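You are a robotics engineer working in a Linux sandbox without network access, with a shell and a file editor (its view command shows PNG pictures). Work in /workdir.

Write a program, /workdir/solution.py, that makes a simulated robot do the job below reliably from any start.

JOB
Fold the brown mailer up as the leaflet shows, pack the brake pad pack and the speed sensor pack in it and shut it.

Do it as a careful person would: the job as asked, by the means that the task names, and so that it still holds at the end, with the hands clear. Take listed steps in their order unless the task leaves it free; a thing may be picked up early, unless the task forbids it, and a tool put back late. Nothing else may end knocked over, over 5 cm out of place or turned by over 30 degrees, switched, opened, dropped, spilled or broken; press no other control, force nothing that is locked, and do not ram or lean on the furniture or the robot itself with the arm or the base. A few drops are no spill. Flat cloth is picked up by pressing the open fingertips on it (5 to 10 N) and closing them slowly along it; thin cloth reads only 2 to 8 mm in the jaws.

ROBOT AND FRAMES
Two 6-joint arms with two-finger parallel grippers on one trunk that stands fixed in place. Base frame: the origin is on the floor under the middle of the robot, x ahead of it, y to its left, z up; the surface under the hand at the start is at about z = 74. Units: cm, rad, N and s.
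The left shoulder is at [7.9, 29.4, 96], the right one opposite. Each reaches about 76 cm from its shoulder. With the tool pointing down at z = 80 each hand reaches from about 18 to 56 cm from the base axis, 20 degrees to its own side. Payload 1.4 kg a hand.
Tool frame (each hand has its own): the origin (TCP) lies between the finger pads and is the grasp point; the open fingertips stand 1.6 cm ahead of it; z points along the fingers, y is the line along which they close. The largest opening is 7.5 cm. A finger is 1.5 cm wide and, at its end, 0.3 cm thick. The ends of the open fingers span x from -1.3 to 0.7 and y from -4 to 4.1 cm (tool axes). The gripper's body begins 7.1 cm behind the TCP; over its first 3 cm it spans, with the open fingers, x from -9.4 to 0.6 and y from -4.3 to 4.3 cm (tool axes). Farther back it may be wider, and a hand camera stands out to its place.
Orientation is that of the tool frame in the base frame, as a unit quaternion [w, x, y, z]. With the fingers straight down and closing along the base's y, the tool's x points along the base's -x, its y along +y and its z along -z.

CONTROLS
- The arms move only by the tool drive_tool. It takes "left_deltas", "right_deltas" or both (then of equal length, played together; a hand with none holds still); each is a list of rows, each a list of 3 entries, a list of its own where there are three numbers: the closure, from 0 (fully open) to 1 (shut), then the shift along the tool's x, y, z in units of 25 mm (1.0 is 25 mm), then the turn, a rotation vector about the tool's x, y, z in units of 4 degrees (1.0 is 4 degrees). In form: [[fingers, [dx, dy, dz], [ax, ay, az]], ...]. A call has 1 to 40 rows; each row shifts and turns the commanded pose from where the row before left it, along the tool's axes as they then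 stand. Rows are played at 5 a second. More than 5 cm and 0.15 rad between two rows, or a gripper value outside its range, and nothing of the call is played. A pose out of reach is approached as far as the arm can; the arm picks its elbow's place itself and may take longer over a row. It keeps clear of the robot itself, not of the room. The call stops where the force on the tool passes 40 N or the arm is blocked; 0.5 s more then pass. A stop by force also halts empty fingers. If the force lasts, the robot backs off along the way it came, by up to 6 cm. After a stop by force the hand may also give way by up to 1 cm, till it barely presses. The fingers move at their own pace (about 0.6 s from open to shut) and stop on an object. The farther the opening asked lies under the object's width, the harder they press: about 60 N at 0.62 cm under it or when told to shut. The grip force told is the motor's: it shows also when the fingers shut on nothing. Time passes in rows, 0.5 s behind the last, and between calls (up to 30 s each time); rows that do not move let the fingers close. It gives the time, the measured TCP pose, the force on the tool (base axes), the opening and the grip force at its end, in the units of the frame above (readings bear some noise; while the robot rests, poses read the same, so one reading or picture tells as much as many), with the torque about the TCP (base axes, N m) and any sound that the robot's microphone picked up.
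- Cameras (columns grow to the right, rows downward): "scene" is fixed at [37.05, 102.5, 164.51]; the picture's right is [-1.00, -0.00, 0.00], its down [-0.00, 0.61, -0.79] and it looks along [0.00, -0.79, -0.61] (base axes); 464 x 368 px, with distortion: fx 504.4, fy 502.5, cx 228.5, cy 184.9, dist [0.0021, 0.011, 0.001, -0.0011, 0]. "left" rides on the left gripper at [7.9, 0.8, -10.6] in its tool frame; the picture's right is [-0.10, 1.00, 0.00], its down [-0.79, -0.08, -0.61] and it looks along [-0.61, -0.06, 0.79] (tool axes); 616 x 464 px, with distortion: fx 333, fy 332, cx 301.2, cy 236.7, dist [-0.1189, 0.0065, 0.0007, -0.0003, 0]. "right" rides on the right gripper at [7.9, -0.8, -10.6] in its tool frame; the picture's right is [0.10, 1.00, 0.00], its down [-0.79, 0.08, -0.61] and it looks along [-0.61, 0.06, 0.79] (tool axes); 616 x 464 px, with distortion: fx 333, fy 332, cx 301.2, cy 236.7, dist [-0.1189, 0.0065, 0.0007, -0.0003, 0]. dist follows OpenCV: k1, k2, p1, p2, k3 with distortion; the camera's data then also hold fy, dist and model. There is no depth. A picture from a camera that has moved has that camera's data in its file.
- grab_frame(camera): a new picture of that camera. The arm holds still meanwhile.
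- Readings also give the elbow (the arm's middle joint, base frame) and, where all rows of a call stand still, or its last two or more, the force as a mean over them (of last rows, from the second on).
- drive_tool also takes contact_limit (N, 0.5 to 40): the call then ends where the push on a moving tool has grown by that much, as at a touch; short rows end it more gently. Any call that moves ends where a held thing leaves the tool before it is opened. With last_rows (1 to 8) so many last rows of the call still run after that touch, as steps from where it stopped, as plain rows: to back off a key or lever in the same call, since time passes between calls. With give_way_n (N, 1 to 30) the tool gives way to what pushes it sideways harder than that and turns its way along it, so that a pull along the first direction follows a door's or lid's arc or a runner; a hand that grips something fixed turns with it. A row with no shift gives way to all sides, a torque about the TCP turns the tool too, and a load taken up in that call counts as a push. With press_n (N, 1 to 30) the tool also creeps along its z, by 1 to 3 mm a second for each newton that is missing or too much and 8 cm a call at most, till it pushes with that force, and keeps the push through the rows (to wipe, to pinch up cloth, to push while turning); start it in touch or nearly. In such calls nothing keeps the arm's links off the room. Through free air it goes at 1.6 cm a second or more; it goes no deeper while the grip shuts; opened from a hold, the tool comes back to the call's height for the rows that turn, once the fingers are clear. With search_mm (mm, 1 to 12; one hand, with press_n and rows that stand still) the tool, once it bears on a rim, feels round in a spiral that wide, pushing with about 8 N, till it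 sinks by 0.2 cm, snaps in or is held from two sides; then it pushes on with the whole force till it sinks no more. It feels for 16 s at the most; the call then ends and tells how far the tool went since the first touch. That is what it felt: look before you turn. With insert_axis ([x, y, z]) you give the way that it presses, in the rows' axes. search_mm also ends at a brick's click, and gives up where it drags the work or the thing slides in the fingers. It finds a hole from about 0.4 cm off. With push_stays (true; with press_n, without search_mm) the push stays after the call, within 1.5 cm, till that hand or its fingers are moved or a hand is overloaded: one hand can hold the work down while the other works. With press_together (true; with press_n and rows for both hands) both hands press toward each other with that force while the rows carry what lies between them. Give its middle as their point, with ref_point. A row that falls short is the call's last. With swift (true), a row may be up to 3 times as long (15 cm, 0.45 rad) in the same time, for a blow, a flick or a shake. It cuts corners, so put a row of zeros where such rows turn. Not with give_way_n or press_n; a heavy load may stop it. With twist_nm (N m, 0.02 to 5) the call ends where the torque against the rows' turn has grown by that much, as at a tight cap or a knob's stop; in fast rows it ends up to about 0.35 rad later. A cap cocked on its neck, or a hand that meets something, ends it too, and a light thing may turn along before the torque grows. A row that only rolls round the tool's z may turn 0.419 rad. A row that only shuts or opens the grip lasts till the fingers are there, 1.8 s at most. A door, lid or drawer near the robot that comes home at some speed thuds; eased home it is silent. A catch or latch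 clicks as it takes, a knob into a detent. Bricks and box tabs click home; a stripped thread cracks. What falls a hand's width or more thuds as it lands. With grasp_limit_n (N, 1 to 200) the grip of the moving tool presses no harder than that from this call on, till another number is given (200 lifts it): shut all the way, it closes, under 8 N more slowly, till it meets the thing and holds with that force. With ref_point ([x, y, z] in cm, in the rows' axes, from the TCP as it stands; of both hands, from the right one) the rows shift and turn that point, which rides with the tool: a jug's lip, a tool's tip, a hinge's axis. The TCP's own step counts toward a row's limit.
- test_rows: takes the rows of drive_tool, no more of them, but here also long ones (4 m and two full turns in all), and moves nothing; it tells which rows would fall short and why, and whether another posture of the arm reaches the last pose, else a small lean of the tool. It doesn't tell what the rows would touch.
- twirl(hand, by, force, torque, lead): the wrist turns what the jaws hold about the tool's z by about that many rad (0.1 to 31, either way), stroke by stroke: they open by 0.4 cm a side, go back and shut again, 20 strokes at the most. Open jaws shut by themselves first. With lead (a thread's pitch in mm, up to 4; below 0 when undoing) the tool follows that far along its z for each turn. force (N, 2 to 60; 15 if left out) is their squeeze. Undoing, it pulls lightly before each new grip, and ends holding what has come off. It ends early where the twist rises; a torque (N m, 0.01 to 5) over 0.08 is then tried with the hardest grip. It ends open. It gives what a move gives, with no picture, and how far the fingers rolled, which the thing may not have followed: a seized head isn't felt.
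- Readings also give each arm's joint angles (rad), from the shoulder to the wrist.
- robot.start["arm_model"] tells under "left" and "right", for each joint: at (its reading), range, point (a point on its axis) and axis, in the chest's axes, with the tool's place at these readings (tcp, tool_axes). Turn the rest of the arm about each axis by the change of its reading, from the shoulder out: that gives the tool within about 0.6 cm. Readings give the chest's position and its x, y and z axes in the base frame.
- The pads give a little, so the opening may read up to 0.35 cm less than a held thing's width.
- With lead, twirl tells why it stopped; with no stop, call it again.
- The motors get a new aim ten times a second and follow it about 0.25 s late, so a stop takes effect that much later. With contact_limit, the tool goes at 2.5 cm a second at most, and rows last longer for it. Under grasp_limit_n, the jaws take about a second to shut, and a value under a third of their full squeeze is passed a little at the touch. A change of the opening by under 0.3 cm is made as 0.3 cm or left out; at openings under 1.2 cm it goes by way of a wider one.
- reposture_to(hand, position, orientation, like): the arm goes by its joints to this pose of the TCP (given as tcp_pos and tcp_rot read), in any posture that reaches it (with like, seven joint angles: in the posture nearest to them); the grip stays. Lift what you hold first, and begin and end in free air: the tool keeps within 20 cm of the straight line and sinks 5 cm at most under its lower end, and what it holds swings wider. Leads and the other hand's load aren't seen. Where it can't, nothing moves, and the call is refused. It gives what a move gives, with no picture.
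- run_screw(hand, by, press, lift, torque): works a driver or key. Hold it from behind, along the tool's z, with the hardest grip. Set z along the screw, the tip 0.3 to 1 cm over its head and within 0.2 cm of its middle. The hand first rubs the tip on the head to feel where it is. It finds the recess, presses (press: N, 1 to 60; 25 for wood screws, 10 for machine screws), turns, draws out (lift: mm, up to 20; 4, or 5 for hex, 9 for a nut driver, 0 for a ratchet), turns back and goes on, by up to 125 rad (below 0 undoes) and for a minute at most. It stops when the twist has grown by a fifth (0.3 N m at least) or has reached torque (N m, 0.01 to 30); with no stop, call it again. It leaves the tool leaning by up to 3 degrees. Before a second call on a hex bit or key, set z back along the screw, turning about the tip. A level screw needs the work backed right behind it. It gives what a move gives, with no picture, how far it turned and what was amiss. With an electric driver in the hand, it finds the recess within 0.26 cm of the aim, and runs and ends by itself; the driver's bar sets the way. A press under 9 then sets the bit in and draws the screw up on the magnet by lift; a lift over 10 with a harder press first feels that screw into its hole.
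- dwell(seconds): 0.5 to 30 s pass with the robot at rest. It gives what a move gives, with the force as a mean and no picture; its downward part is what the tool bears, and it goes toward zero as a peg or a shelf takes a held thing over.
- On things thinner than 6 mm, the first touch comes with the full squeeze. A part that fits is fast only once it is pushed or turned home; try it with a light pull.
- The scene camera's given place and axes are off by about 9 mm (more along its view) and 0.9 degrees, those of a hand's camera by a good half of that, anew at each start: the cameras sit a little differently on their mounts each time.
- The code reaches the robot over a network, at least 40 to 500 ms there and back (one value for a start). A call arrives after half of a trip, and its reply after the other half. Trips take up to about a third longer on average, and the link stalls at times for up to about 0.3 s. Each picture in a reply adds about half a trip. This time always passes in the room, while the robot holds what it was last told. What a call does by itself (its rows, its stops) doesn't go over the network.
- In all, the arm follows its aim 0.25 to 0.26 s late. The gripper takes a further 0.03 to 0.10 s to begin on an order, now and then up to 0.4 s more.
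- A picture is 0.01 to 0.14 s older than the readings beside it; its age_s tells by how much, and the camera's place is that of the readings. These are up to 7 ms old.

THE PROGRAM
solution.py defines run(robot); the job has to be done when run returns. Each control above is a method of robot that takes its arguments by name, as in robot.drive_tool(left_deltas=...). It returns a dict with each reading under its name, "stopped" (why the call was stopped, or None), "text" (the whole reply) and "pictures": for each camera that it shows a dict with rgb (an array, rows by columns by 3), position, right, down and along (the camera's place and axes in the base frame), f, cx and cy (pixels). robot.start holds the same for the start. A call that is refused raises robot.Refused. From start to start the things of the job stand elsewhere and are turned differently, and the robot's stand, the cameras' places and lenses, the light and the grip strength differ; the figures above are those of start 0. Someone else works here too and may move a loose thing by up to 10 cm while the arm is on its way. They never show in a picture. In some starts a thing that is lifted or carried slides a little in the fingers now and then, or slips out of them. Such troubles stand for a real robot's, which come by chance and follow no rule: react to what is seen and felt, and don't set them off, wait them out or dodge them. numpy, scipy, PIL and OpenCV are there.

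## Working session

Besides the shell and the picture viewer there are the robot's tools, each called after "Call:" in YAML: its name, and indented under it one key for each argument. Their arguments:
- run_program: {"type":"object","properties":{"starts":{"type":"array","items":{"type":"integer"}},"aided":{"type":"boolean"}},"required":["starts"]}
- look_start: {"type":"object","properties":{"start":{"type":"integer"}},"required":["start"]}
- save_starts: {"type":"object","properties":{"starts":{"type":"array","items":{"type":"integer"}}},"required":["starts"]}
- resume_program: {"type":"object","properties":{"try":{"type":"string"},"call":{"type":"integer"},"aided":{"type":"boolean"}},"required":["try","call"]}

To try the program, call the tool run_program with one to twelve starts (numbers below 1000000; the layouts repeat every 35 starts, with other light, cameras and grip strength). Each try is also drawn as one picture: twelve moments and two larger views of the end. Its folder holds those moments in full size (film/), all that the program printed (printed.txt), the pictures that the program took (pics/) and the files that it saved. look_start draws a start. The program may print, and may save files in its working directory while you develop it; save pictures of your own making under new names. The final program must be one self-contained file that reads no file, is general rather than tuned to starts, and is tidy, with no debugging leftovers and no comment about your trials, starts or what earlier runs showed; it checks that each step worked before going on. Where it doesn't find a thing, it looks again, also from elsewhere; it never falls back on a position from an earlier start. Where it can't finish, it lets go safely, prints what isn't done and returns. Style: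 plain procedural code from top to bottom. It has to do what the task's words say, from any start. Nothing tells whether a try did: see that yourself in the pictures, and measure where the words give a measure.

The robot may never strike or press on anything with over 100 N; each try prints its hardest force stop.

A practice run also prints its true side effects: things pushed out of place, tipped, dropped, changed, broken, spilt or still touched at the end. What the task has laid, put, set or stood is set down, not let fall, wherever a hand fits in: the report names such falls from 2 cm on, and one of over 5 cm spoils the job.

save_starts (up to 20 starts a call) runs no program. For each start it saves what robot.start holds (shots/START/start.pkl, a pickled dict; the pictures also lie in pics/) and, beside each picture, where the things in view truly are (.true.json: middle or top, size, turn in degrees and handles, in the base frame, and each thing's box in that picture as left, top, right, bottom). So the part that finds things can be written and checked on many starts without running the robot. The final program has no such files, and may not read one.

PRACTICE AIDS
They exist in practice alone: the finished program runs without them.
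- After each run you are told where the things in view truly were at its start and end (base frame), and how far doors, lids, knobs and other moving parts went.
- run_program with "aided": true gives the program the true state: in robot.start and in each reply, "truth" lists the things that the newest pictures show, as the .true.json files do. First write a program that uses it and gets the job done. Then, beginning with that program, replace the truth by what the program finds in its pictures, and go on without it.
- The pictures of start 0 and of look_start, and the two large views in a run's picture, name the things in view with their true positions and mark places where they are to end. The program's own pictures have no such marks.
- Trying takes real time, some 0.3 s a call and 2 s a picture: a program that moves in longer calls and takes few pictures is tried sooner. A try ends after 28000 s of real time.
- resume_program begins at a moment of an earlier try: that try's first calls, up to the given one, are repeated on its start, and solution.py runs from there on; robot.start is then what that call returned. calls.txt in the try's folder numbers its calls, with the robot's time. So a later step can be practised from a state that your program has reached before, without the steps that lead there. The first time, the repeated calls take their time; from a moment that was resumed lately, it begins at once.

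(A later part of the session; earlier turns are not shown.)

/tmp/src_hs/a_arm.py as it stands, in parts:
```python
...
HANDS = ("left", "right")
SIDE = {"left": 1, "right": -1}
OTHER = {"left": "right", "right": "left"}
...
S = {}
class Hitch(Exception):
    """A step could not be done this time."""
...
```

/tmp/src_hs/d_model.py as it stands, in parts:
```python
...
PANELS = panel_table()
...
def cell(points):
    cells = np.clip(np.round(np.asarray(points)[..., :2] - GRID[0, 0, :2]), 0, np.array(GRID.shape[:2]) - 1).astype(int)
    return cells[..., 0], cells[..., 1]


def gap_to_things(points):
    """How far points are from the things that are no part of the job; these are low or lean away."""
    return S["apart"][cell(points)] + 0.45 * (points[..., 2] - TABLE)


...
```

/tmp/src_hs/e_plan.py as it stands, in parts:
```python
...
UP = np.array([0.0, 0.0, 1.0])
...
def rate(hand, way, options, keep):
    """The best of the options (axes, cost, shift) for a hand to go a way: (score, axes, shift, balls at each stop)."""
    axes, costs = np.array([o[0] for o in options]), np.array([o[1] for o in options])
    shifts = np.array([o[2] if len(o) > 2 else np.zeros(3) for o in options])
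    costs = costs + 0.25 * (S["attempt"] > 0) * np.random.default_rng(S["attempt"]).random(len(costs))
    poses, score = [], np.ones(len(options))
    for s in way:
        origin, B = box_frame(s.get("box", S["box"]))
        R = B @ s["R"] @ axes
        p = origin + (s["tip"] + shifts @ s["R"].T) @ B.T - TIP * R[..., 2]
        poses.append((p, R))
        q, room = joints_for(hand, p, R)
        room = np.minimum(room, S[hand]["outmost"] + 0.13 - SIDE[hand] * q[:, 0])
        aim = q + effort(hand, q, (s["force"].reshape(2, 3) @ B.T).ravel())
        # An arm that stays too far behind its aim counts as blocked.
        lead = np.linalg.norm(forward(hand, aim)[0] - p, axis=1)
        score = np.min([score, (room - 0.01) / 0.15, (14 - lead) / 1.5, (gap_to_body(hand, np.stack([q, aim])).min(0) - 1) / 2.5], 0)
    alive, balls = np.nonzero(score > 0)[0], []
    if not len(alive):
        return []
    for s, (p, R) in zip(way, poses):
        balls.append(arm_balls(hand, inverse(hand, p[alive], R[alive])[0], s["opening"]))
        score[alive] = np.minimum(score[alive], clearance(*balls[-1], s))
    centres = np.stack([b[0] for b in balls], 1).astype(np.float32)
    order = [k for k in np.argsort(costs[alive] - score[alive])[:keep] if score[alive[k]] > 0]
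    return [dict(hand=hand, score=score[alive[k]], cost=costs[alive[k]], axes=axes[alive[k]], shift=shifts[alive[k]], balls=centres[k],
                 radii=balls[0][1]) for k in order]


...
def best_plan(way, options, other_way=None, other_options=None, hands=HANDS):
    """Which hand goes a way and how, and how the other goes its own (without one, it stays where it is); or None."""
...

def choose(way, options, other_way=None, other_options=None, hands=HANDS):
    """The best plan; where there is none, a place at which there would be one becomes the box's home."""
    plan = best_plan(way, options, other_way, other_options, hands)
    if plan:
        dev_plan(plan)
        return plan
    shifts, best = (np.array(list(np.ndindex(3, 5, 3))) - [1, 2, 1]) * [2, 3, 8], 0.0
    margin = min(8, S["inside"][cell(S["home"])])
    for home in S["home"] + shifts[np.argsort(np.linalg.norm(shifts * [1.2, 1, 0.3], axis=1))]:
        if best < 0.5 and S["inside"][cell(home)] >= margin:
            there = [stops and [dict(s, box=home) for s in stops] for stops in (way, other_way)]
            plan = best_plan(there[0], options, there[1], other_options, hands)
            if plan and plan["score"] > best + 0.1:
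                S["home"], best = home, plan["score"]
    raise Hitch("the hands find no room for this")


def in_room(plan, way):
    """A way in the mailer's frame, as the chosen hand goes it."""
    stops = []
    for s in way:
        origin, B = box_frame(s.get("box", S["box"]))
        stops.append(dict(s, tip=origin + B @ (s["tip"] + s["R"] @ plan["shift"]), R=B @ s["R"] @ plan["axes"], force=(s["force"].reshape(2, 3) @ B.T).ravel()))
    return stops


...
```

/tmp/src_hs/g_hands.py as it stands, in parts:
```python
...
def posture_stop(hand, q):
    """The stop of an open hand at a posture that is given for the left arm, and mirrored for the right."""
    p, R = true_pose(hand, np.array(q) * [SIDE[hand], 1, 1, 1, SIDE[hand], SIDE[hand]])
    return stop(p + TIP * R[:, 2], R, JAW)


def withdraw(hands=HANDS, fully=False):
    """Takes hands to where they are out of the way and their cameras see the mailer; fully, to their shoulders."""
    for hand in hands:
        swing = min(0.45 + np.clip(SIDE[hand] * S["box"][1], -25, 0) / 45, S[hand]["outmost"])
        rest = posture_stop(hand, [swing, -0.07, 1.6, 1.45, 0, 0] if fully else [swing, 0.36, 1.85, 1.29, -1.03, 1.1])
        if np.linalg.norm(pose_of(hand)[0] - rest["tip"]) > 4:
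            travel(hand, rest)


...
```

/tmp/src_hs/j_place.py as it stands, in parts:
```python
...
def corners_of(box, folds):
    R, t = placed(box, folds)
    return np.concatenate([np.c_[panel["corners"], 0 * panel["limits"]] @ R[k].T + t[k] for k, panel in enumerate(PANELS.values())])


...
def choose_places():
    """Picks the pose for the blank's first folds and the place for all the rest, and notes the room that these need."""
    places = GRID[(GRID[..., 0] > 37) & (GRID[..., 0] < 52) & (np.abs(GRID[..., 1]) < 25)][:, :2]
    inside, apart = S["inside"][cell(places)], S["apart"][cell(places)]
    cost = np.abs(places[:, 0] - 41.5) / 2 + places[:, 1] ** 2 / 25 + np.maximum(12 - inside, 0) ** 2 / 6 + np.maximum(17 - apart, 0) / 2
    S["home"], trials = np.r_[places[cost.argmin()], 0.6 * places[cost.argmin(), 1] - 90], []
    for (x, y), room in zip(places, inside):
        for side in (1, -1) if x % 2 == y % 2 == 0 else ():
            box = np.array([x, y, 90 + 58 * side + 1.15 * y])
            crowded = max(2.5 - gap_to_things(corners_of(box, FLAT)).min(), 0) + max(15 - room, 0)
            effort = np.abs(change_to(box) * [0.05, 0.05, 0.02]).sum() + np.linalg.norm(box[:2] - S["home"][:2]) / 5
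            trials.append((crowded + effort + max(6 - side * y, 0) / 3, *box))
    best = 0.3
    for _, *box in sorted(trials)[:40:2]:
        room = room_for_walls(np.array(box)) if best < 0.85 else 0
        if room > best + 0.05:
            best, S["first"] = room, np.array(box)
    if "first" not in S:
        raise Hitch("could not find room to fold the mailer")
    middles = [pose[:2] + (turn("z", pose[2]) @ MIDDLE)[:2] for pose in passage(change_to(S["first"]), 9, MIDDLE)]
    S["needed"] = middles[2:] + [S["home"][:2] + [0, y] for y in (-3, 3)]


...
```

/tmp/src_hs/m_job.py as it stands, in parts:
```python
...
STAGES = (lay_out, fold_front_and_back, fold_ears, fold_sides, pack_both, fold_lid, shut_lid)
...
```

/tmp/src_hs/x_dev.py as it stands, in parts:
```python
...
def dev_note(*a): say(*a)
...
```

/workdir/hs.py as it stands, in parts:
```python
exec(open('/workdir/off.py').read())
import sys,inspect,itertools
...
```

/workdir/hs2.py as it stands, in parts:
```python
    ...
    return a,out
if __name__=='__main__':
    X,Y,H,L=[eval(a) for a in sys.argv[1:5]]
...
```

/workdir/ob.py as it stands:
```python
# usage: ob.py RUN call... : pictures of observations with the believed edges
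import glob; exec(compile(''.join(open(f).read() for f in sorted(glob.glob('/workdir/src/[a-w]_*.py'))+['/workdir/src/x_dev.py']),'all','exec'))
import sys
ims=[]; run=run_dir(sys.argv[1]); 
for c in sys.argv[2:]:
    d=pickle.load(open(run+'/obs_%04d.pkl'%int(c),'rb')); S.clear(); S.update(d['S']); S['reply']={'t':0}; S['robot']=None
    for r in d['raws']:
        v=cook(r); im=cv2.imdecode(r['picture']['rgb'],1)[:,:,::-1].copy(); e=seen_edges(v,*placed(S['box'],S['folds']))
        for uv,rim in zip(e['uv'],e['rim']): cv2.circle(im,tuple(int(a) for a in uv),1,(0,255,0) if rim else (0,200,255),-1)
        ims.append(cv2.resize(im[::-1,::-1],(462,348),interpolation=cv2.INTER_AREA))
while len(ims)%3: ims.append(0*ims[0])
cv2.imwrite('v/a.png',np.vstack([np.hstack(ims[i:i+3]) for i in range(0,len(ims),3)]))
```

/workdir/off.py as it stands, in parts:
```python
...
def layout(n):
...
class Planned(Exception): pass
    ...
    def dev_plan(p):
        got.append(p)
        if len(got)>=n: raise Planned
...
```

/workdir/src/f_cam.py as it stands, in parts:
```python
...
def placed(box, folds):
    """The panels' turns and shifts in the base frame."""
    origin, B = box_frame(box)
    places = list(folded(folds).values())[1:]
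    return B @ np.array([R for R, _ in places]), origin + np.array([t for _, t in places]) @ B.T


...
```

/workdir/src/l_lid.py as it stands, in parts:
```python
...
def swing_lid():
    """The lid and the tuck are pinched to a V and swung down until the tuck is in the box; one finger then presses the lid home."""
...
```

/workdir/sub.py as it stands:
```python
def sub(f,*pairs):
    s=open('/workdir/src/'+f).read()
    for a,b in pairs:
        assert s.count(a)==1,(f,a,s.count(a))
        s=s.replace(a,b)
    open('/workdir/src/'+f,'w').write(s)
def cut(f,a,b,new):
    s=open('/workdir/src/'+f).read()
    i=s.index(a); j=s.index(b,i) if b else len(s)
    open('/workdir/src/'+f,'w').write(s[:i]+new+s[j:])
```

```bash
cd /workdir && cat > mapv.py <<'E'
exec(open('/workdir/off.py').read())
import sys
def draw(extra=()):
    k=6; H=lambda p:(int((90-p[1])*k),int((80-p[0])*k))
    ins,ap=S['inside'],S['apart']; img=np.zeros((100*k,130*k,3),np.uint8)
    yy,xx=np.meshgrid(90-np.arange(130*k)/k,80-np.arange(100*k)/k); c=cell(np.stack([xx,yy],-1))
    img[ins[c]>0]=(200,200,200); img[ap[c]<0]=(80,160,80)
    for t in range(-40,91,10): cv2.line(img,H((80,t)),H((-20,t)),(120,120,120),1); cv2.putText(img,str(t),H((77,t)),0,.4,(0,0,255))
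    for t in range(-20,81,10): cv2.line(img,H((t,90)),H((t,-40)),(120,120,120),1); cv2.putText(img,str(t),H((t,89)),0,.4,(0,0,255))
    for box,folds,col in [(S['box'],S['folds'],(30,80,160))]+list(extra):
        R,t=placed(box,folds)
        for i,p in enumerate(PANELS.values()): cv2.polylines(img,[np.array([H(q) for q in np.c_[p['corners'],0*p['limits']]@R[i].T+t[i]])],True,col,1)
    for n,p in S['packs'].items(): cv2.circle(img,H(p['at']),4*k,(0,0,255) if 'brake' in n else (255,0,0),2)
    for s in (1,-1): cv2.circle(img,H((6,30*s)),4*k,(255,255,0),2)
    return img
if __name__=='__main__':
    out=[]
    for n in sys.argv[1:]: layout(int(n)); out.append(draw())
    cv2.imwrite('v/a.png',np.hstack(out))
E
python3 mapv.py 13 33
```

```text
(no output)
```

View /workdir/v/a.png

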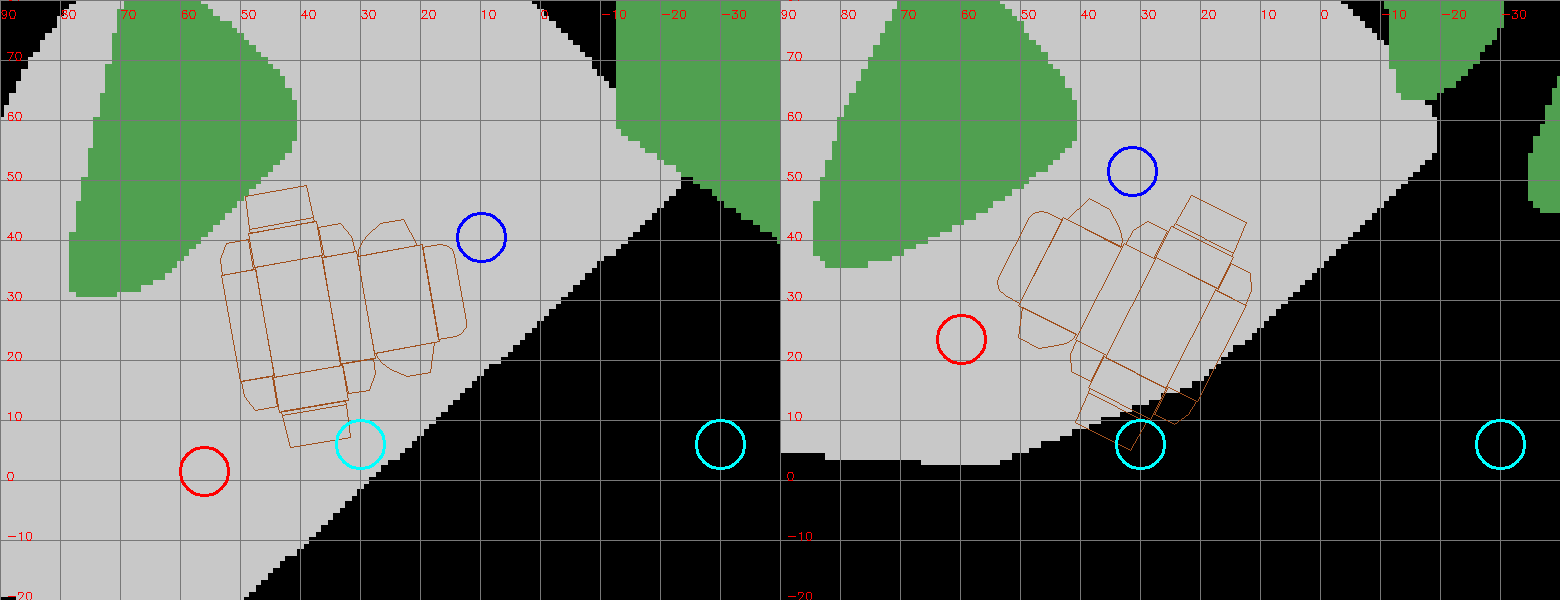

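```bash
cd /workdir && sed -n '/^def fitted/,$p' src/f_cam.py | head -5; grep -n "^def " src/f_cam.py; sed -n '/^def variants/,$p' src/f_cam.py
```

```text
9:def project(view, points):
21:def rays_through(view, uv):
28:def on_level(view, pixels, height):
34:def sample(image, uv, outside=0.0):
41:def mount(hand, errors):
48:def camera_pose(view, errors):
54:def arms_in(view):
75:def layered(picture):
86:def paints_in(light, yellow, red):
90:def scene_view():
95:def view_of(hand, picture):
105:def developed(view):
121:def look(hand):
134:def bounds_table():
158:def placed(box, folds):
165:def first_hits(eye, rays, R, t):
176:def seen_edges(view, R, t):
199:def find_edges(view, edges, span):
214:def likeness(views, box, folds, fine=True):
226:def belief():
230:def believe(x, spread):
236:def slopes(view, errors, edges, box, R, t):
249:def fit(views, start, spread):
287:def loosened(stir, worked=()):
297:def fix(angles):
306:def variants(folds, creases, angles):
312:def searched(views, x, shapes):
326:def track(views, worked=None, stir=1.0):
349:def fit_fingers(hand, views):
def variants(folds, creases, angles):
    """Some folds as they are, and with one or more creases at each of some angles."""
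    names = np.atleast_1d(creases).tolist()
    return [folds] + [dict(folds, **dict(zip(names, np.broadcast_to(angle, len(names))))) for angle in angles]


def searched(views, x, shapes):
    """The belief with the mailer wherever near its last place, and in whichever of some shapes, it covers the most card."""
    for view in views:
        view["p"], view["R"] = camera_pose(view, S[view["hand"]]["errors"])
    found = []
    for folds in shapes:
        box = x[:3]
        for step, reach in (([3.5, 3.5, 15], (4, 4, 2)), ([1.2, 1.2, 5], (2, 2, 2))):
            boxes = box + step * (np.array(list(np.ndindex(*[2 * n + 1 for n in reach]))) - reach)
            box = max(boxes, key=lambda box: likeness(views, box, folds, fine=False))
        found.append((likeness(views, box, folds, fine=False), *box, *folds.values()))
    return np.r_[max(found)[1:], x[FOLDS.stop:]]


def track(views, worked=None, stir=1.0):
    """Updates the belief from some pictures; each crease that was worked is sought among some angles. Says whether they fit."""
    worked = {creases: angles for creases, angles in (worked or {}).items() if creases not in S["fixed"]}
    shapes = variants(S["folds"], *next(iter(worked.items()), ((), ())))
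    for sought in [[], shapes[:1]] + [shapes[::len(shapes) // 8 + 1]] * (len(views) > 2):
        start = searched(views, belief(), sought) if sought else belief()
        spread = loosened(2.0 if sought else stir, worked)
        x, after, share = fit(views, start, spread)
        if any(len(angles) for angles in worked.values()):
            folds = dict(zip(PANELS, x[FOLDS]))
            for creases, angles in worked.items():
                folds = max(variants(folds, creases, angles), key=lambda trial: likeness(views, x[:3], trial))
            x, after, share = fit(views, np.r_[x[:3], list(folds.values()), start[FOLDS.stop:]], spread)
        dev_share(share)
        if share > 0.6:
            believe(x, after)
            return True
    return False


FINGER_ENDS = np.array([[0.45, -3.9, TIP], [0.45, 3.9, TIP]])


def fit_fingers(hand, views):
    """Corrects the camera's place on a hand by where the open fingers end in its pictures, in which only they stay dark."""
    def ends_at(errors):
        return project(dict(views[0], **dict(zip("pR", mount(hand, errors)))), FINGER_ENDS).ravel()

    gray, ends = np.exp(np.percentile([view["light"] for view in views], 90, axis=0)).astype(np.float32), []
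    for u, v in ends_at(ERROR_MEAN).reshape(2, 2).astype(int):
        patch = cv2.resize(gray[v - 55:v + 75, u - 55:u + 55], None, fx=4, fy=4)
        ground, finger = np.percentile(patch, [70, 4])
        mask = cv2.morphologyEx((patch < finger + 0.45 * (ground - finger)).astype(np.uint8), cv2.MORPH_OPEN, np.ones((9, 9)))
        _, labels, stats, _ = cv2.connectedComponentsWithStats(mask)
        rows, columns = np.nonzero(labels == 1 + stats[1:, 4].argmax())
        ends += [u - 55.5 + (columns[rows < rows.min() + 10].mean() + 0.5) / 4, v - 55.5 + rows.min() / 4]
    errors, spread, J = S[hand]["errors"], S["spread"], np.zeros((4, len(S["spread"])))
    J[:, ERRORS[hand]] = np.array([ends_at(errors + 1e-4 * e) - ends_at(errors) for e in np.eye(len(errors))]).T / 1e-4
    gain = spread @ J.T @ np.linalg.inv(J @ spread @ J.T + 0.6 ** 2 * np.eye(4))
    believe(belief() + gain @ (ends - ends_at(errors)), spread - gain @ J @ spread)
```

```bash
cd /workdir && sed -n '/^def likeness/,/^def variants/p' src/f_cam.py; head -8 runs/138_start33/log.txt | cut -c1-150; grep -h " obs" runs/14[04]_*/log.txt | grep -oE "[a-z]+[+-]?=-?[0-9]+/-?[0-9]+" | awk -F'[=/]' '{d=$2-$3; if (d<0) d=-d; if (d>20) print $1}' | sort | uniq -c
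```

```text
def likeness(views, box, folds, fine=True):
    """How well a state of the mailer explains some pictures."""
    R, t = placed(box, folds)
    total = 0.0
    for view in views:
        pick = slice(None, None, 1 if fine else 4)
        total += view["votes"][pick] @ (first_hits(view["p"], view["rays"][pick] @ view["R"].T, R, t)[0] >= 0)
        if fine:
            total += (find_edges(view, seen_edges(view, R, t), 2.5)[1] - 0.4).sum()
    return total


def belief():
    return np.r_[S["box"], [S["folds"][name] for name in PANELS], S["left"]["errors"], S["right"]["errors"]]


def believe(x, spread):
    S.update(box=x[:3].copy(), folds={name: max(angle, -25 * ("ear" in name)) for name, angle in zip(PANELS, x[FOLDS])}, spread=spread)
    for hand in HANDS:
        S[hand]["errors"] = x[ERRORS[hand]].copy()


def slopes(view, errors, edges, box, R, t):
    """How the edges move in a picture with the mailer's pose, its folds and the arm's errors."""
    pull, points = edges["pull"], edges["points"]
    if "slopes" not in view:
        moved = [camera_pose(view, errors + 1e-4 * e) for e in np.eye(len(errors))]
        view["slopes"] = np.array([np.r_[p - view["p"], unspin(axes @ view["R"].T)] for p, axes in moved]).T / 1e-4
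    hinges = t + np.einsum("kij,kj->ki", R, [panel["crease"] for panel in PANELS.values()])
    axes = np.einsum("kij,kj->ki", R, [panel["axis"] for panel in PANELS.values()])
    by_fold = np.einsum("nki,ki->nk", np.cross(points[:, None] - hinges, pull[:, None]), axes) * LINEAGE[edges["owner"]]
    by_heading = np.cross(points - box_frame(box)[0], pull)[:, 2]
    return np.c_[pull[:, :2], np.radians(np.c_[by_heading, by_fold])], -np.c_[pull, np.cross(points - view["p"], pull)] @ view["slopes"]


def fit(views, start, spread):
    """Fits the mailer and the arms' errors to the edges in some pictures, from a belief and its spread.

    Gives the new belief, its spread, and the share of the mailer's outline that was found in its place.
    """
    size = len(start)
    prior = np.diag(np.r_[np.zeros(size), np.tile(JITTER, len(views))] ** 2)
    prior[:size, :size] = spread
    weights, change = np.linalg.inv(prior), np.zeros(len(prior))
    for shrink in (1, 0.55, 0.3, 0.15, 0.07, 0, 0):
        x = start + change[:size]
        R, t = placed(x[:3], dict(zip(PANELS, x[FOLDS])))
        rows = []
        for k, view in enumerate(views):
            own = slice(size + len(JITTER) * k, size + len(JITTER) * (k + 1))
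            errors = x[ERRORS[view["hand"]]].copy()
            errors[:len(JITTER)] += change[own]
            view["p"], view["R"] = camera_pose(view, errors)
            edges = seen_edges(view, R, t)
            J = np.zeros((len(edges["rim"]), len(prior)))
            J[:, :FOLDS.stop], by_error = slopes(view, errors, edges, x[:3], R, t)
            J[:, ERRORS[view["hand"]]], J[:, own] = by_error, by_error[:, :len(JITTER)]
            span = np.maximum(shrink * np.minimum(2.5 * np.sqrt(((J @ prior) * J).sum(1)), 60), 3.5)
            off, plain = find_edges(view, edges, span)
            noise = np.hypot(np.maximum(0.7, span / 4), 0.06 * np.linalg.norm(edges["pull"], axis=1)) * np.where(edges["rim"], 1, 1.8)
            rows.append(np.c_[off, noise, (plain > 0.3) & (edges["rim"] | (span < 8)), edges["rim"], J])
        rows = np.concatenate(rows)
        (off, noise, used, rim), J = rows[:, :4].T, rows[:, 4:]
        step = np.zeros(len(prior))
        for _ in range(4):
            w = used / (noise ** 2 + (off - J @ step) ** 2) / 4
            information = J.T @ (J * w[:, None]) + weights
            step = np.linalg.solve(information, J.T @ (w * off) - weights @ change)
        change += step
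    found = (rim * used * (np.abs(off - J @ step) < 2 * noise)).sum()
    return start + change[:size], np.linalg.inv(information)[:size, :size], (found + 3) / (rim.sum() + 9)


def loosened(stir, worked=()):
    """The belief's spread after the mailer may have been stirred, and some creases have been worked."""
    bends = [0.05 if name in S["fixed"] else 0.2 if name == "base" else stir * min(0.4 + S["folds"][name] / 8, 3) for name in PANELS]
    spread = S["spread"] + np.diag(np.r_[stir * np.array([0.7, 0.7, 2.5]), bends, DRIFT, DRIFT] ** 2)
    for creases in worked:
        together = 10.0 * np.isin(list(PANELS), creases)
        spread[FOLDS, FOLDS] += np.outer(together, together)
    return spread


def fix(angles):
    """Notes creases that can no longer move."""
    S["fixed"].update(angles)
    S["folds"].update(angles)
    for name in angles:
        k = FOLDS.start + list(PANELS).index(name)
        S["spread"][k] = S["spread"][:, k] = 0


def variants(folds, creases, angles):
t19  obs18 llllllrr 0.84  [ 26.7  26.6 -26.7] err[0.5 0.1 0.2]  
t19  pack brake (array([23.9, 60.5, 73.8]), 145, np.float64(1.7), np.float64(0.39)) ([23.5, 59.7, 74.8], 145.0)
t19  pack speed (array([51.9, 31.6, 73.8]), -1, np.float64(1.7), np.float64(0.43)) ([51.4, 31.2, 74.8], 0.0)
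t19 places [ 48.   10.  159.5] [ 43.    6.  -86.4]
t33 plan left 1.00 [ 0. -1.  0.] tilt0 az0 
t38  pack speed (array([53.8, 27.4, 73.9]), 2, np.float64(1.7), np.float64(0.12)) ([53.7, 25.7, 74.8], 2.0)
t38 ! set the speed sensor pack aside: the pack has moved
t46  obs28 lr 0.62  [ 26.2  26.4 -26.7] err[ 0.  -0.1  0.2]  
      2 fe-
```

```bash
cd /workdir && grep " obs" runs/138_start33/log.txt | head -9 | cut -c1-150; python3 ob.py 138_start33 28 52 113
```

```text
t19  obs18 llllllrr 0.84  [ 26.7  26.6 -26.7] err[0.5 0.1 0.2]  
t46  obs28 lr 0.62  [ 26.2  26.4 -26.7] err[ 0.  -0.1  0.2]  
t60  obs36 lr 0.12 LOST [ 26.2  26.4 -26.7] err[ 0.  -0.1  0.2]  
t119  obs52 lllrrr 0.74  [ 26.5  26.4 -27.2] err[ 0.3 -0.1 -0.3] fe-=118/-0 top-=120/0 cpu7
t159  obs72 lr 0.57 LOST [ 26.5  26.4 -27.2] err[ 0.3 -0.1 -0.4] fe-=118/-0 
t226  obs90 lllrrr 0.77  [ 26.5  26.3 -27.2] err[ 0.4 -0.2 -0.3] fe-=117/-0 top-=95/0 cpu7
t242  obs93 lr 0.71  [ 26.5  26.3 -27.1] err[ 0.4 -0.2 -0.1] top-=98/0 inner-=98/0 
t254  obs97 lr 0.87  [ 26.4  26.4 -27.1] err[ 0.3 -0.1 -0.3] inner+=5/0 
t298  obs110 lr 0.74  [  49.6    9.9 -100.2] err[ 0.2 -0.5 -0.5] fe-=117/0 top-=99/0 inner-=99/0 
```

View /workdir/v/a.png

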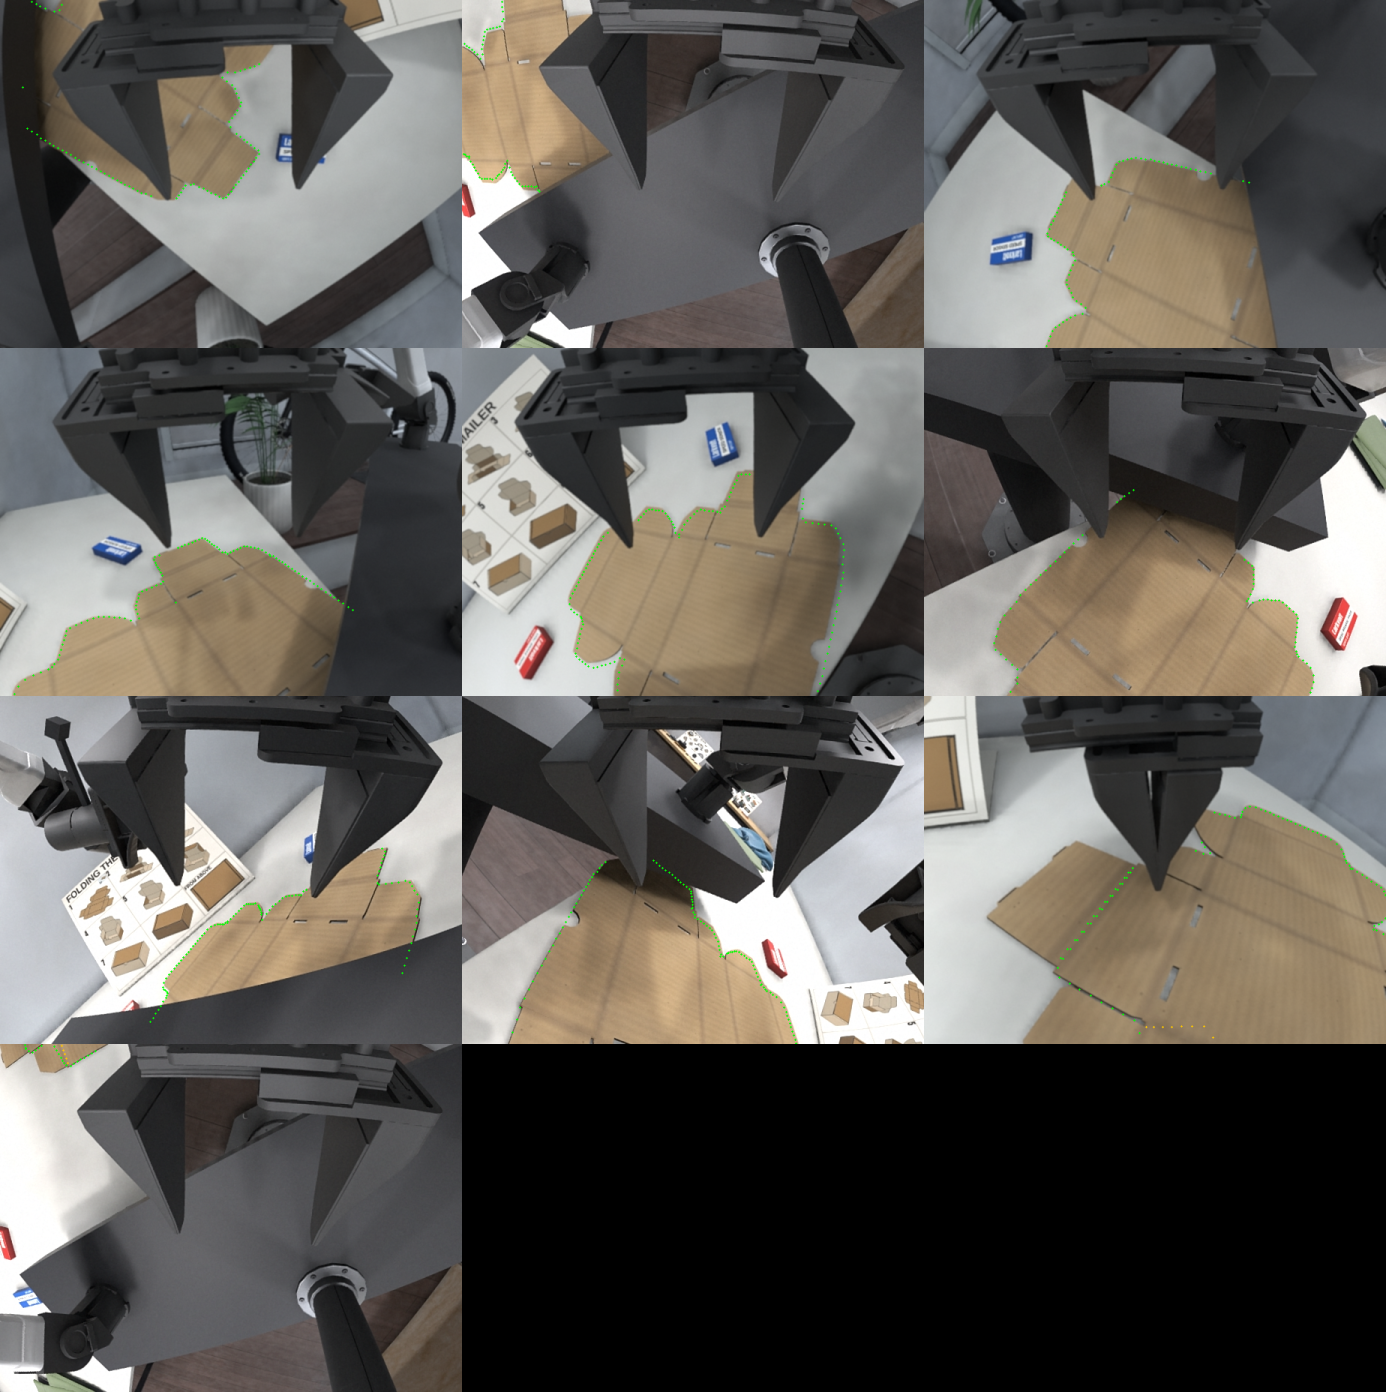

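```bash
cd /workdir && cat sub.py && cat > t.py <<'E'
exec(open('/workdir/sub.py').read())
cut('e_plan.py','def choose(way','def in_room(','''def homes_round(steps, reach):
    """Poses on a grid about the box's home, the nearest first, that are on the table and off other things."""
    shifts = steps * (np.array(list(np.ndindex(*[2 * n + 1 for n in reach]))) - reach)
    margin = min(8, S["inside"][cell(S["home"])])
    return [home for home in S["home"] + shifts[np.argsort(np.linalg.norm(shifts * [1.2, 1, 0.3], axis=1))]
            if 32 < home[0] < 51 and S["inside"][cell(home)] >= margin and gap_to_things(corners_of(home, S["folds"])).min() > 1.5]


def choose(way, options, other_way=None, other_options=None, hands=HANDS):
    """The best plan; where there is none, a pose at which there would be one becomes the box's home."""
    plan = best_plan(way, options, other_way, other_options, hands)
    if plan:
        dev_plan(plan)
        return plan
    best = 0.0
    for steps, reach, enough in (([2, 3, 8], (1, 2, 1), 0.5), ([3.5, 4, 11], (3, 5, 6), 0.3), ([1.5, 2, 4], (1, 1, 1), 0.5)):
        for home in homes_round(steps, reach):
            if best < enough:
                there = [stops and [dict(s, box=home) for s in stops] for stops in (way, other_way)]
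                plan = best_plan(there[0], options, there[1], other_options, hands)
                if plan and plan["score"] > best + 0.05:
                    S["home"], best = home, plan["score"]
    dev_note("home", S["home"], best)
    raise Hitch("the hands find no room for this")


''')
sub('e_plan.py',('room = np.minimum(room, S[hand]["outmost"] + 0.13 - SIDE[hand] * q[:, 0])','room = np.minimum(room, 1.5 * (S[hand]["outmost"] + 0.08 - SIDE[hand] * q[:, 0]))'))
sub('g_hands.py',('''        swing = min(0.45 + np.clip(SIDE[hand] * S["box"][1], -25, 0) / 45, S[hand]["outmost"])
        rest = posture_stop(hand, [swing, -0.07, 1.6, 1.45, 0, 0] if fully else [swing, 0.36, 1.85, 1.29, -1.03, 1.1])
''','''        aside = np.clip(SIDE[hand] * S["box"][1], -25, 0) + np.clip(SIDE[hand] * S["box"][1] - 10, 0, 25) * hemmed_in(OTHER[hand])
        swing = min(0.45 + aside / 45, S[hand]["outmost"] - 0.05)
        rest = posture_stop(hand, [swing, -0.07, 1.6, 1.45, 0, 0] if fully or hemmed_in(hand) else [swing, 0.36, 1.85, 1.29, -1.03, 1.1])
'''),('def withdraw(','''def hemmed_in(hand):
    """Whether an arm has so little room on its own side that it has to stay in front of the chest."""
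    return S[hand]["outmost"] < -0.3


def withdraw('''))
sub('j_place.py',('''    cost = np.abs(places[:, 0] - 41.5) / 2 + places[:, 1] ** 2 / 25 +''','''    middle = 20 * (int(hemmed_in("right")) - hemmed_in("left"))
    cost = np.abs(places[:, 0] - 41.5) / 2 + (places[:, 1] - middle) ** 2 / 25 +'''),
('0.6 * places[cost.argmin(), 1] - 90]','0.6 * (places[cost.argmin(), 1] - middle) - 90]'),
('for y in (-3, 3)]','for y in (-3, 3, middle / 2)]'))
E
python3 t.py; cat > t4.py <<'E'
exec(open('/workdir/off.py').read())
import sys
n=int(sys.argv[1]); layout(n); S['right']['outmost']=-.8; S['why']=0
for h,q in (('left',[.25,0,1.68,1.46,0,0]),('right',[.8,0,1.68,1.46,0,0])): S[h]['q']=S[h]['aim']=np.array(q)
_say=say
def say(*a): _say(*a,'cpu%.0f'%time.process_time())
try:
    for st in STAGES[:-1]: st(); say('DONE',st.__name__)
    swing_lid()
except Hitch as h: say('GAVE UP',h)
E
(timeout 550 python3 t4.py 13 > v/t13.txt 2>&1 & timeout 550 python3 t4.py 33 > v/t33.txt 2>&1; wait); cut -c1-130 v/t13.txt; echo; cut -c1-130 v/t33.txt
```

```text
def sub(f,*pairs):
    s=open('/workdir/src/'+f).read()
    for a,b in pairs:
        assert s.count(a)==1,(f,a,s.count(a))
        s=s.replace(a,b)
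    open('/workdir/src/'+f,'w').write(s)
def cut(f,a,b,new):
    s=open('/workdir/src/'+f).read()
    i=s.index(a); j=s.index(b,i) if b else len(s)
    open('/workdir/src/'+f,'w').write(s[:i]+new+s[j:])
t0 places [ 40.  20. 171.] [ 41.  20. -90.] cpu12
t3 plan left 1.00 [ 0. -1.  0.] tilt0 az0  cpu12
t26 carried speed [22. 63. 74.] cpu12
t28 plan left 1.00 [-11.  -8.   0.] tilt0 az0 | [-4. 24.  0.] tilt28 az-150 cpu12
t114 DONE lay_out cpu13
t114 plan left 0.69 [0. 0. 0.] tilt90 az110 | [5.  9.2 0. ] tilt28 az-90 cpu14
t160 travel right 79 -0.35 cpu14
t187 plan left 1.00 [0. 0. 0.] tilt90 az90  cpu14
t204 plan left 0.93 [0. 0. 0.] tilt25 az50 | [17.  0.  0.] tilt28 az90 cpu19
t236 DONE fold_front_and_back cpu19
t236 home [  46.   22. -156.] 0.5368799482073102 cpu102
fold the back ear: the hands find no room for this
t236 plan left 1.00 [0. 0. 0.] tilt90 az90  cpu102
t251 plan right 0.54 [0. 0. 0.] tilt55 az-160 | [-3.  0.  0.] tilt90 az90 cpu103
t287 home [  49.5   18.  -112. ] 0.401442930796873 cpu194
fold the front ear: the hands find no room for this
t287 plan left 1.00 [0. 0. 0.] tilt90 az90  cpu194
t300 plan right 0.31 [0. 0. 0.] tilt55 az170 | [-6.  0.  0.] tilt90 az70 cpu195
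t340 home [ 42.5  10.  -90. ] 0.7214502607073102 cpu213
fold the back ear: the hands find no room for this
t340 plan left 1.00 [0. 0. 0.] tilt90 az90  cpu213
t359 plan left 0.72 [0. 0. 0.] tilt55 az40 | [6. 0. 0.] tilt90 az110 cpu213
t385 plan left 0.87 [0. 0. 0.] tilt35 az0 | [6. 0. 0.] tilt90 az110 cpu214
t400 DONE fold_ears cpu214
t400 plan left 0.87 [0. 0. 0.] tilt20 az90 | [6. 0. 0.] tilt90 az110 cpu214
t430 home [  44.   20. -112.] 0.5681315990401319 cpu217
raise a side wall: the hands find no room for this
t430 plan left 1.00 [0. 0. 0.] tilt90 az90  cpu217
t449 plan right 0.57 [0. 0. 0.] tilt10 az90 | [-6.  0.  0.] tilt90 az80 cpu217
t495 plan right 0.13 [0.  0.5 0. ] tilt40 az90 | [0. 0. 0.] tilt90 az-40 cpu218
t546 home [ 44.  16. -90.] 1.0 cpu221
lock a side wall: the hands find no room for this
t546 plan right 1.00 [0. 0. 0.] tilt90 az130  cpu221
t561 plan left 1.00 [0.  0.5 0. ] tilt40 az90 | [0.  0.5 0. ] tilt45 az90 cpu221
t607 DONE fold_sides cpu221
t607 plan left 1.00 [ 0. -1.  0.] tilt0 az0  cpu221
t625 carried brake [10. 69. 74.] cpu221
t628 plan left 0.67 [ 0. -1.  0.] tilt30 az90  cpu222
t645 slid [0. 0. 0.] {'miss': 9} cpu222
t652 carried brake [44.5 18.9 74.3] cpu222
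t657 plan left 0.89 [ 0. -1.  0.] tilt30 az90  cpu222
t673 slid [0. 0. 0.] {'miss': 9} cpu222
t680 carried speed [44.5 13.1 74.3] cpu222
t685 DONE pack_both cpu222
t685 plan left 0.41 [0. 0. 0.] tilt90 az-50 | [4. 0. 0.] tilt90 az130 cpu222
t719 plan left 1.00 [-4.  0.  0.] tilt0 az0  cpu222
t742 home [ 42.  13. -82.] 0.8256241849275543 cpu224
fold a wing: the hands find no room for this
t742 plan left 0.18 [4. 0. 0.] tilt90 az90  cpu225
t742 travel left 79 -0.21 cpu225
t756 travel left 79 -0.10 cpu225
t761 plan left 0.22 [4. 0. 0.] tilt90 az90  cpu226
t761 travel left 79 -0.17 cpu226
t774 travel left 79 -0.24 cpu227
t780 plan left 0.22 [4. 0. 0.] tilt90 az90  cpu227
t780 travel left 79 -0.27 cpu228
t793 travel left 79 -0.32 cpu228
t798 plan left 0.12 [0. 0. 0.] tilt90 az100  cpu228
t798 travel left 79 -0.21 cpu229
t812 travel left 79 -0.34 cpu229
t819 plan left 0.21 [0. 0. 0.] tilt90 az100  cpu230
t819 travel left 79 -0.28 cpu230
t832 travel left 79 -0.40 cpu231
t839 plan left 0.71 [0. 0. 0.] tilt90 az-40 | [4. 0. 0.] tilt90 az110 cpu231
t875 home [  38.5   25.  -126. ] 0.5690552920467933 cpu237
fold a wing: the hands find no room for this
bring the box home: no hand reaches the front wall
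bring the box home: no hand reaches the front wall
bring the box home: no hand reaches the front wall
bring the box home: no hand reaches the front wall
bring the box home: no hand reaches the front wall
bring the box home: no hand reaches the front wall
fold a wing: could not bring the box home
bring the box home: no hand reaches the front wall
bring the box home: no hand reaches the front wall
bring the box home: no hand reaches the front wall
bring the box home: no hand reaches the front wall
bring the box home: no hand reaches the front wall
bring the box home: no hand reaches the front wall
fold a wing: could not bring the box home
bring the box home: no hand reaches the front wall
bring the box home: no hand reaches the front wall
bring the box home: no hand reaches the front wall
bring the box home: no hand reaches the front wall
bring the box home: no hand reaches the front wall
bring the box home: no hand reaches the front wall
fold a wing: could not bring the box home
bring the box home: no hand reaches the front wall
bring the box home: no hand reaches the front wall
bring the box home: no hand reaches the front wall
bring the box home: no hand reaches the front wall
bring the box home: no hand reaches the front wall
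bring the box home: no hand reaches the front wall
fold a wing: could not bring the box home
t875 GAVE UP could not fold a wing cpu246

t0 places [ 40.  20. 171.] [ 41.  20. -90.] cpu11
t3 plan left 1.00 [ 0. -1.  0.] tilt0 az0  cpu11
t25 carried speed [10. 66. 74.] cpu11
t28 plan left 1.00 [-9. 17.  0.] tilt15 az60 | [12.  0.  0.] tilt28 az90 cpu12
t66 plan left 1.00 [-11.  -8.   0.] tilt15 az-150 | [12.  0.  0.] tilt15 az-120 cpu12
t100 plan left 1.00 [-5. -8.  0.] tilt0 az0 | [ 3. 14.  0.] tilt0 az0 cpu13
t176 DONE lay_out cpu14
t176 plan left 0.69 [0. 0. 0.] tilt90 az110 | [5.  9.2 0. ] tilt28 az-90 cpu14
t223 travel right 79 -0.35 cpu15
t250 plan left 1.00 [0. 0. 0.] tilt90 az90  cpu15
t267 plan left 0.93 [0. 0. 0.] tilt25 az50 | [17.  0.  0.] tilt28 az90 cpu20
t299 DONE fold_front_and_back cpu20
t299 home [  46.   22. -156.] 0.5368799482073102 cpu101
fold the back ear: the hands find no room for this
t299 plan left 1.00 [0. 0. 0.] tilt90 az90  cpu101
t313 plan right 0.54 [0. 0. 0.] tilt55 az-160 | [-3.  0.  0.] tilt90 az90 cpu102
t349 home [  49.5   20.  -116. ] 0.49882367808146527 cpu197
fold the front ear: the hands find no room for this
t349 plan left 1.00 [0. 0. 0.] tilt90 az90  cpu197
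t363 plan right 0.50 [0. 0. 0.] tilt55 az180 | [-6.  0.  0.] tilt90 az80 cpu198
t402 home [ 42.5  16.  -72. ] 0.7214818681989398 cpu226
fold the back ear: the hands find no room for this
t402 plan left 1.00 [0. 0. 0.] tilt90 az90  cpu226
t421 plan left 0.72 [0. 0. 0.] tilt55 az40 | [6. 0. 0.] tilt90 az110 cpu227
t447 plan left 0.76 [0. 0. 0.] tilt25 az10 | [6. 0. 0.] tilt90 az110 cpu227
t462 DONE fold_ears cpu227
t462 plan left 0.96 [0. 0. 0.] tilt0 az0 | [6. 0. 0.] tilt90 az110 cpu227
t493 home [  42.5   22.  -109. ] 0.7492395946818413 cpu230
raise a side wall: the hands find no room for this
t493 plan left 1.00 [0. 0. 0.] tilt90 az90  cpu230
t511 plan right 0.75 [0. 0. 0.] tilt10 az90 | [-6.  0.  0.] tilt90 az80 cpu231
t558 plan right 0.03 [0.  0.5 0. ] tilt35 az90 | [0. 0. 0.] tilt90 az-40 cpu231
t610 home [  40.5   19.  -101. ] 0.8206347332751392 cpu233
lock a side wall: the hands find no room for this
t610 plan right 1.00 [0. 0. 0.] tilt90 az130  cpu233
t625 plan left 0.82 [0.  0.5 0. ] tilt45 az90 | [0.  0.5 0. ] tilt35 az90 cpu233
t671 DONE fold_sides cpu233
t671 plan left 0.67 [ 0. -1.  0.] tilt30 az90  cpu233
t688 slid [0. 0. 0.] {'miss': 9} cpu234
t695 carried brake [41.6 21.8 74.3] cpu234
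t699 plan left 0.89 [ 0. -1.  0.] tilt30 az90  cpu234
t716 slid [0. 0. 0.] {'miss': 9} cpu234
t722 carried speed [40.4 16.  74.3] cpu234
t727 DONE pack_both cpu234
t727 home [ 40.5  16.  -93. ] 0.5494342588727912 cpu235
crease the tuck: the hands find no room for this
t727 plan left 0.82 [0. 0. 0.] tilt90 az90  cpu235
t748 plan left 0.42 [0. 0. 0.] tilt90 az-50 | [4. 0. 0.] tilt90 az140 cpu235
t780 plan left 1.00 [-4.  0.  0.] tilt0 az0  cpu236
t803 plan left 0.11 [ 0.  -1.2  0. ] tilt90 az-55 | [4. 0. 0.] tilt90 az110 cpu236
t844 home [  40.5   24.  -130. ] 0.5250380367899511 cpu239
fold a wing: the hands find no room for this
t844 plan right 0.19 [4. 0. 0.] tilt90 az130  cpu239
t862 plan right 0.33 [4. 0. 0.] tilt90 az130  cpu240
t882 plan right 0.53 [ 0.  -1.2  0. ] tilt90 az-170 | [-2.  0.  0.] tilt90 az90 cpu240
t925 DONE fold_lid cpu240
t925 plan left 0.42 [0. 0. 0.] tilt0 az0  cpu240
```

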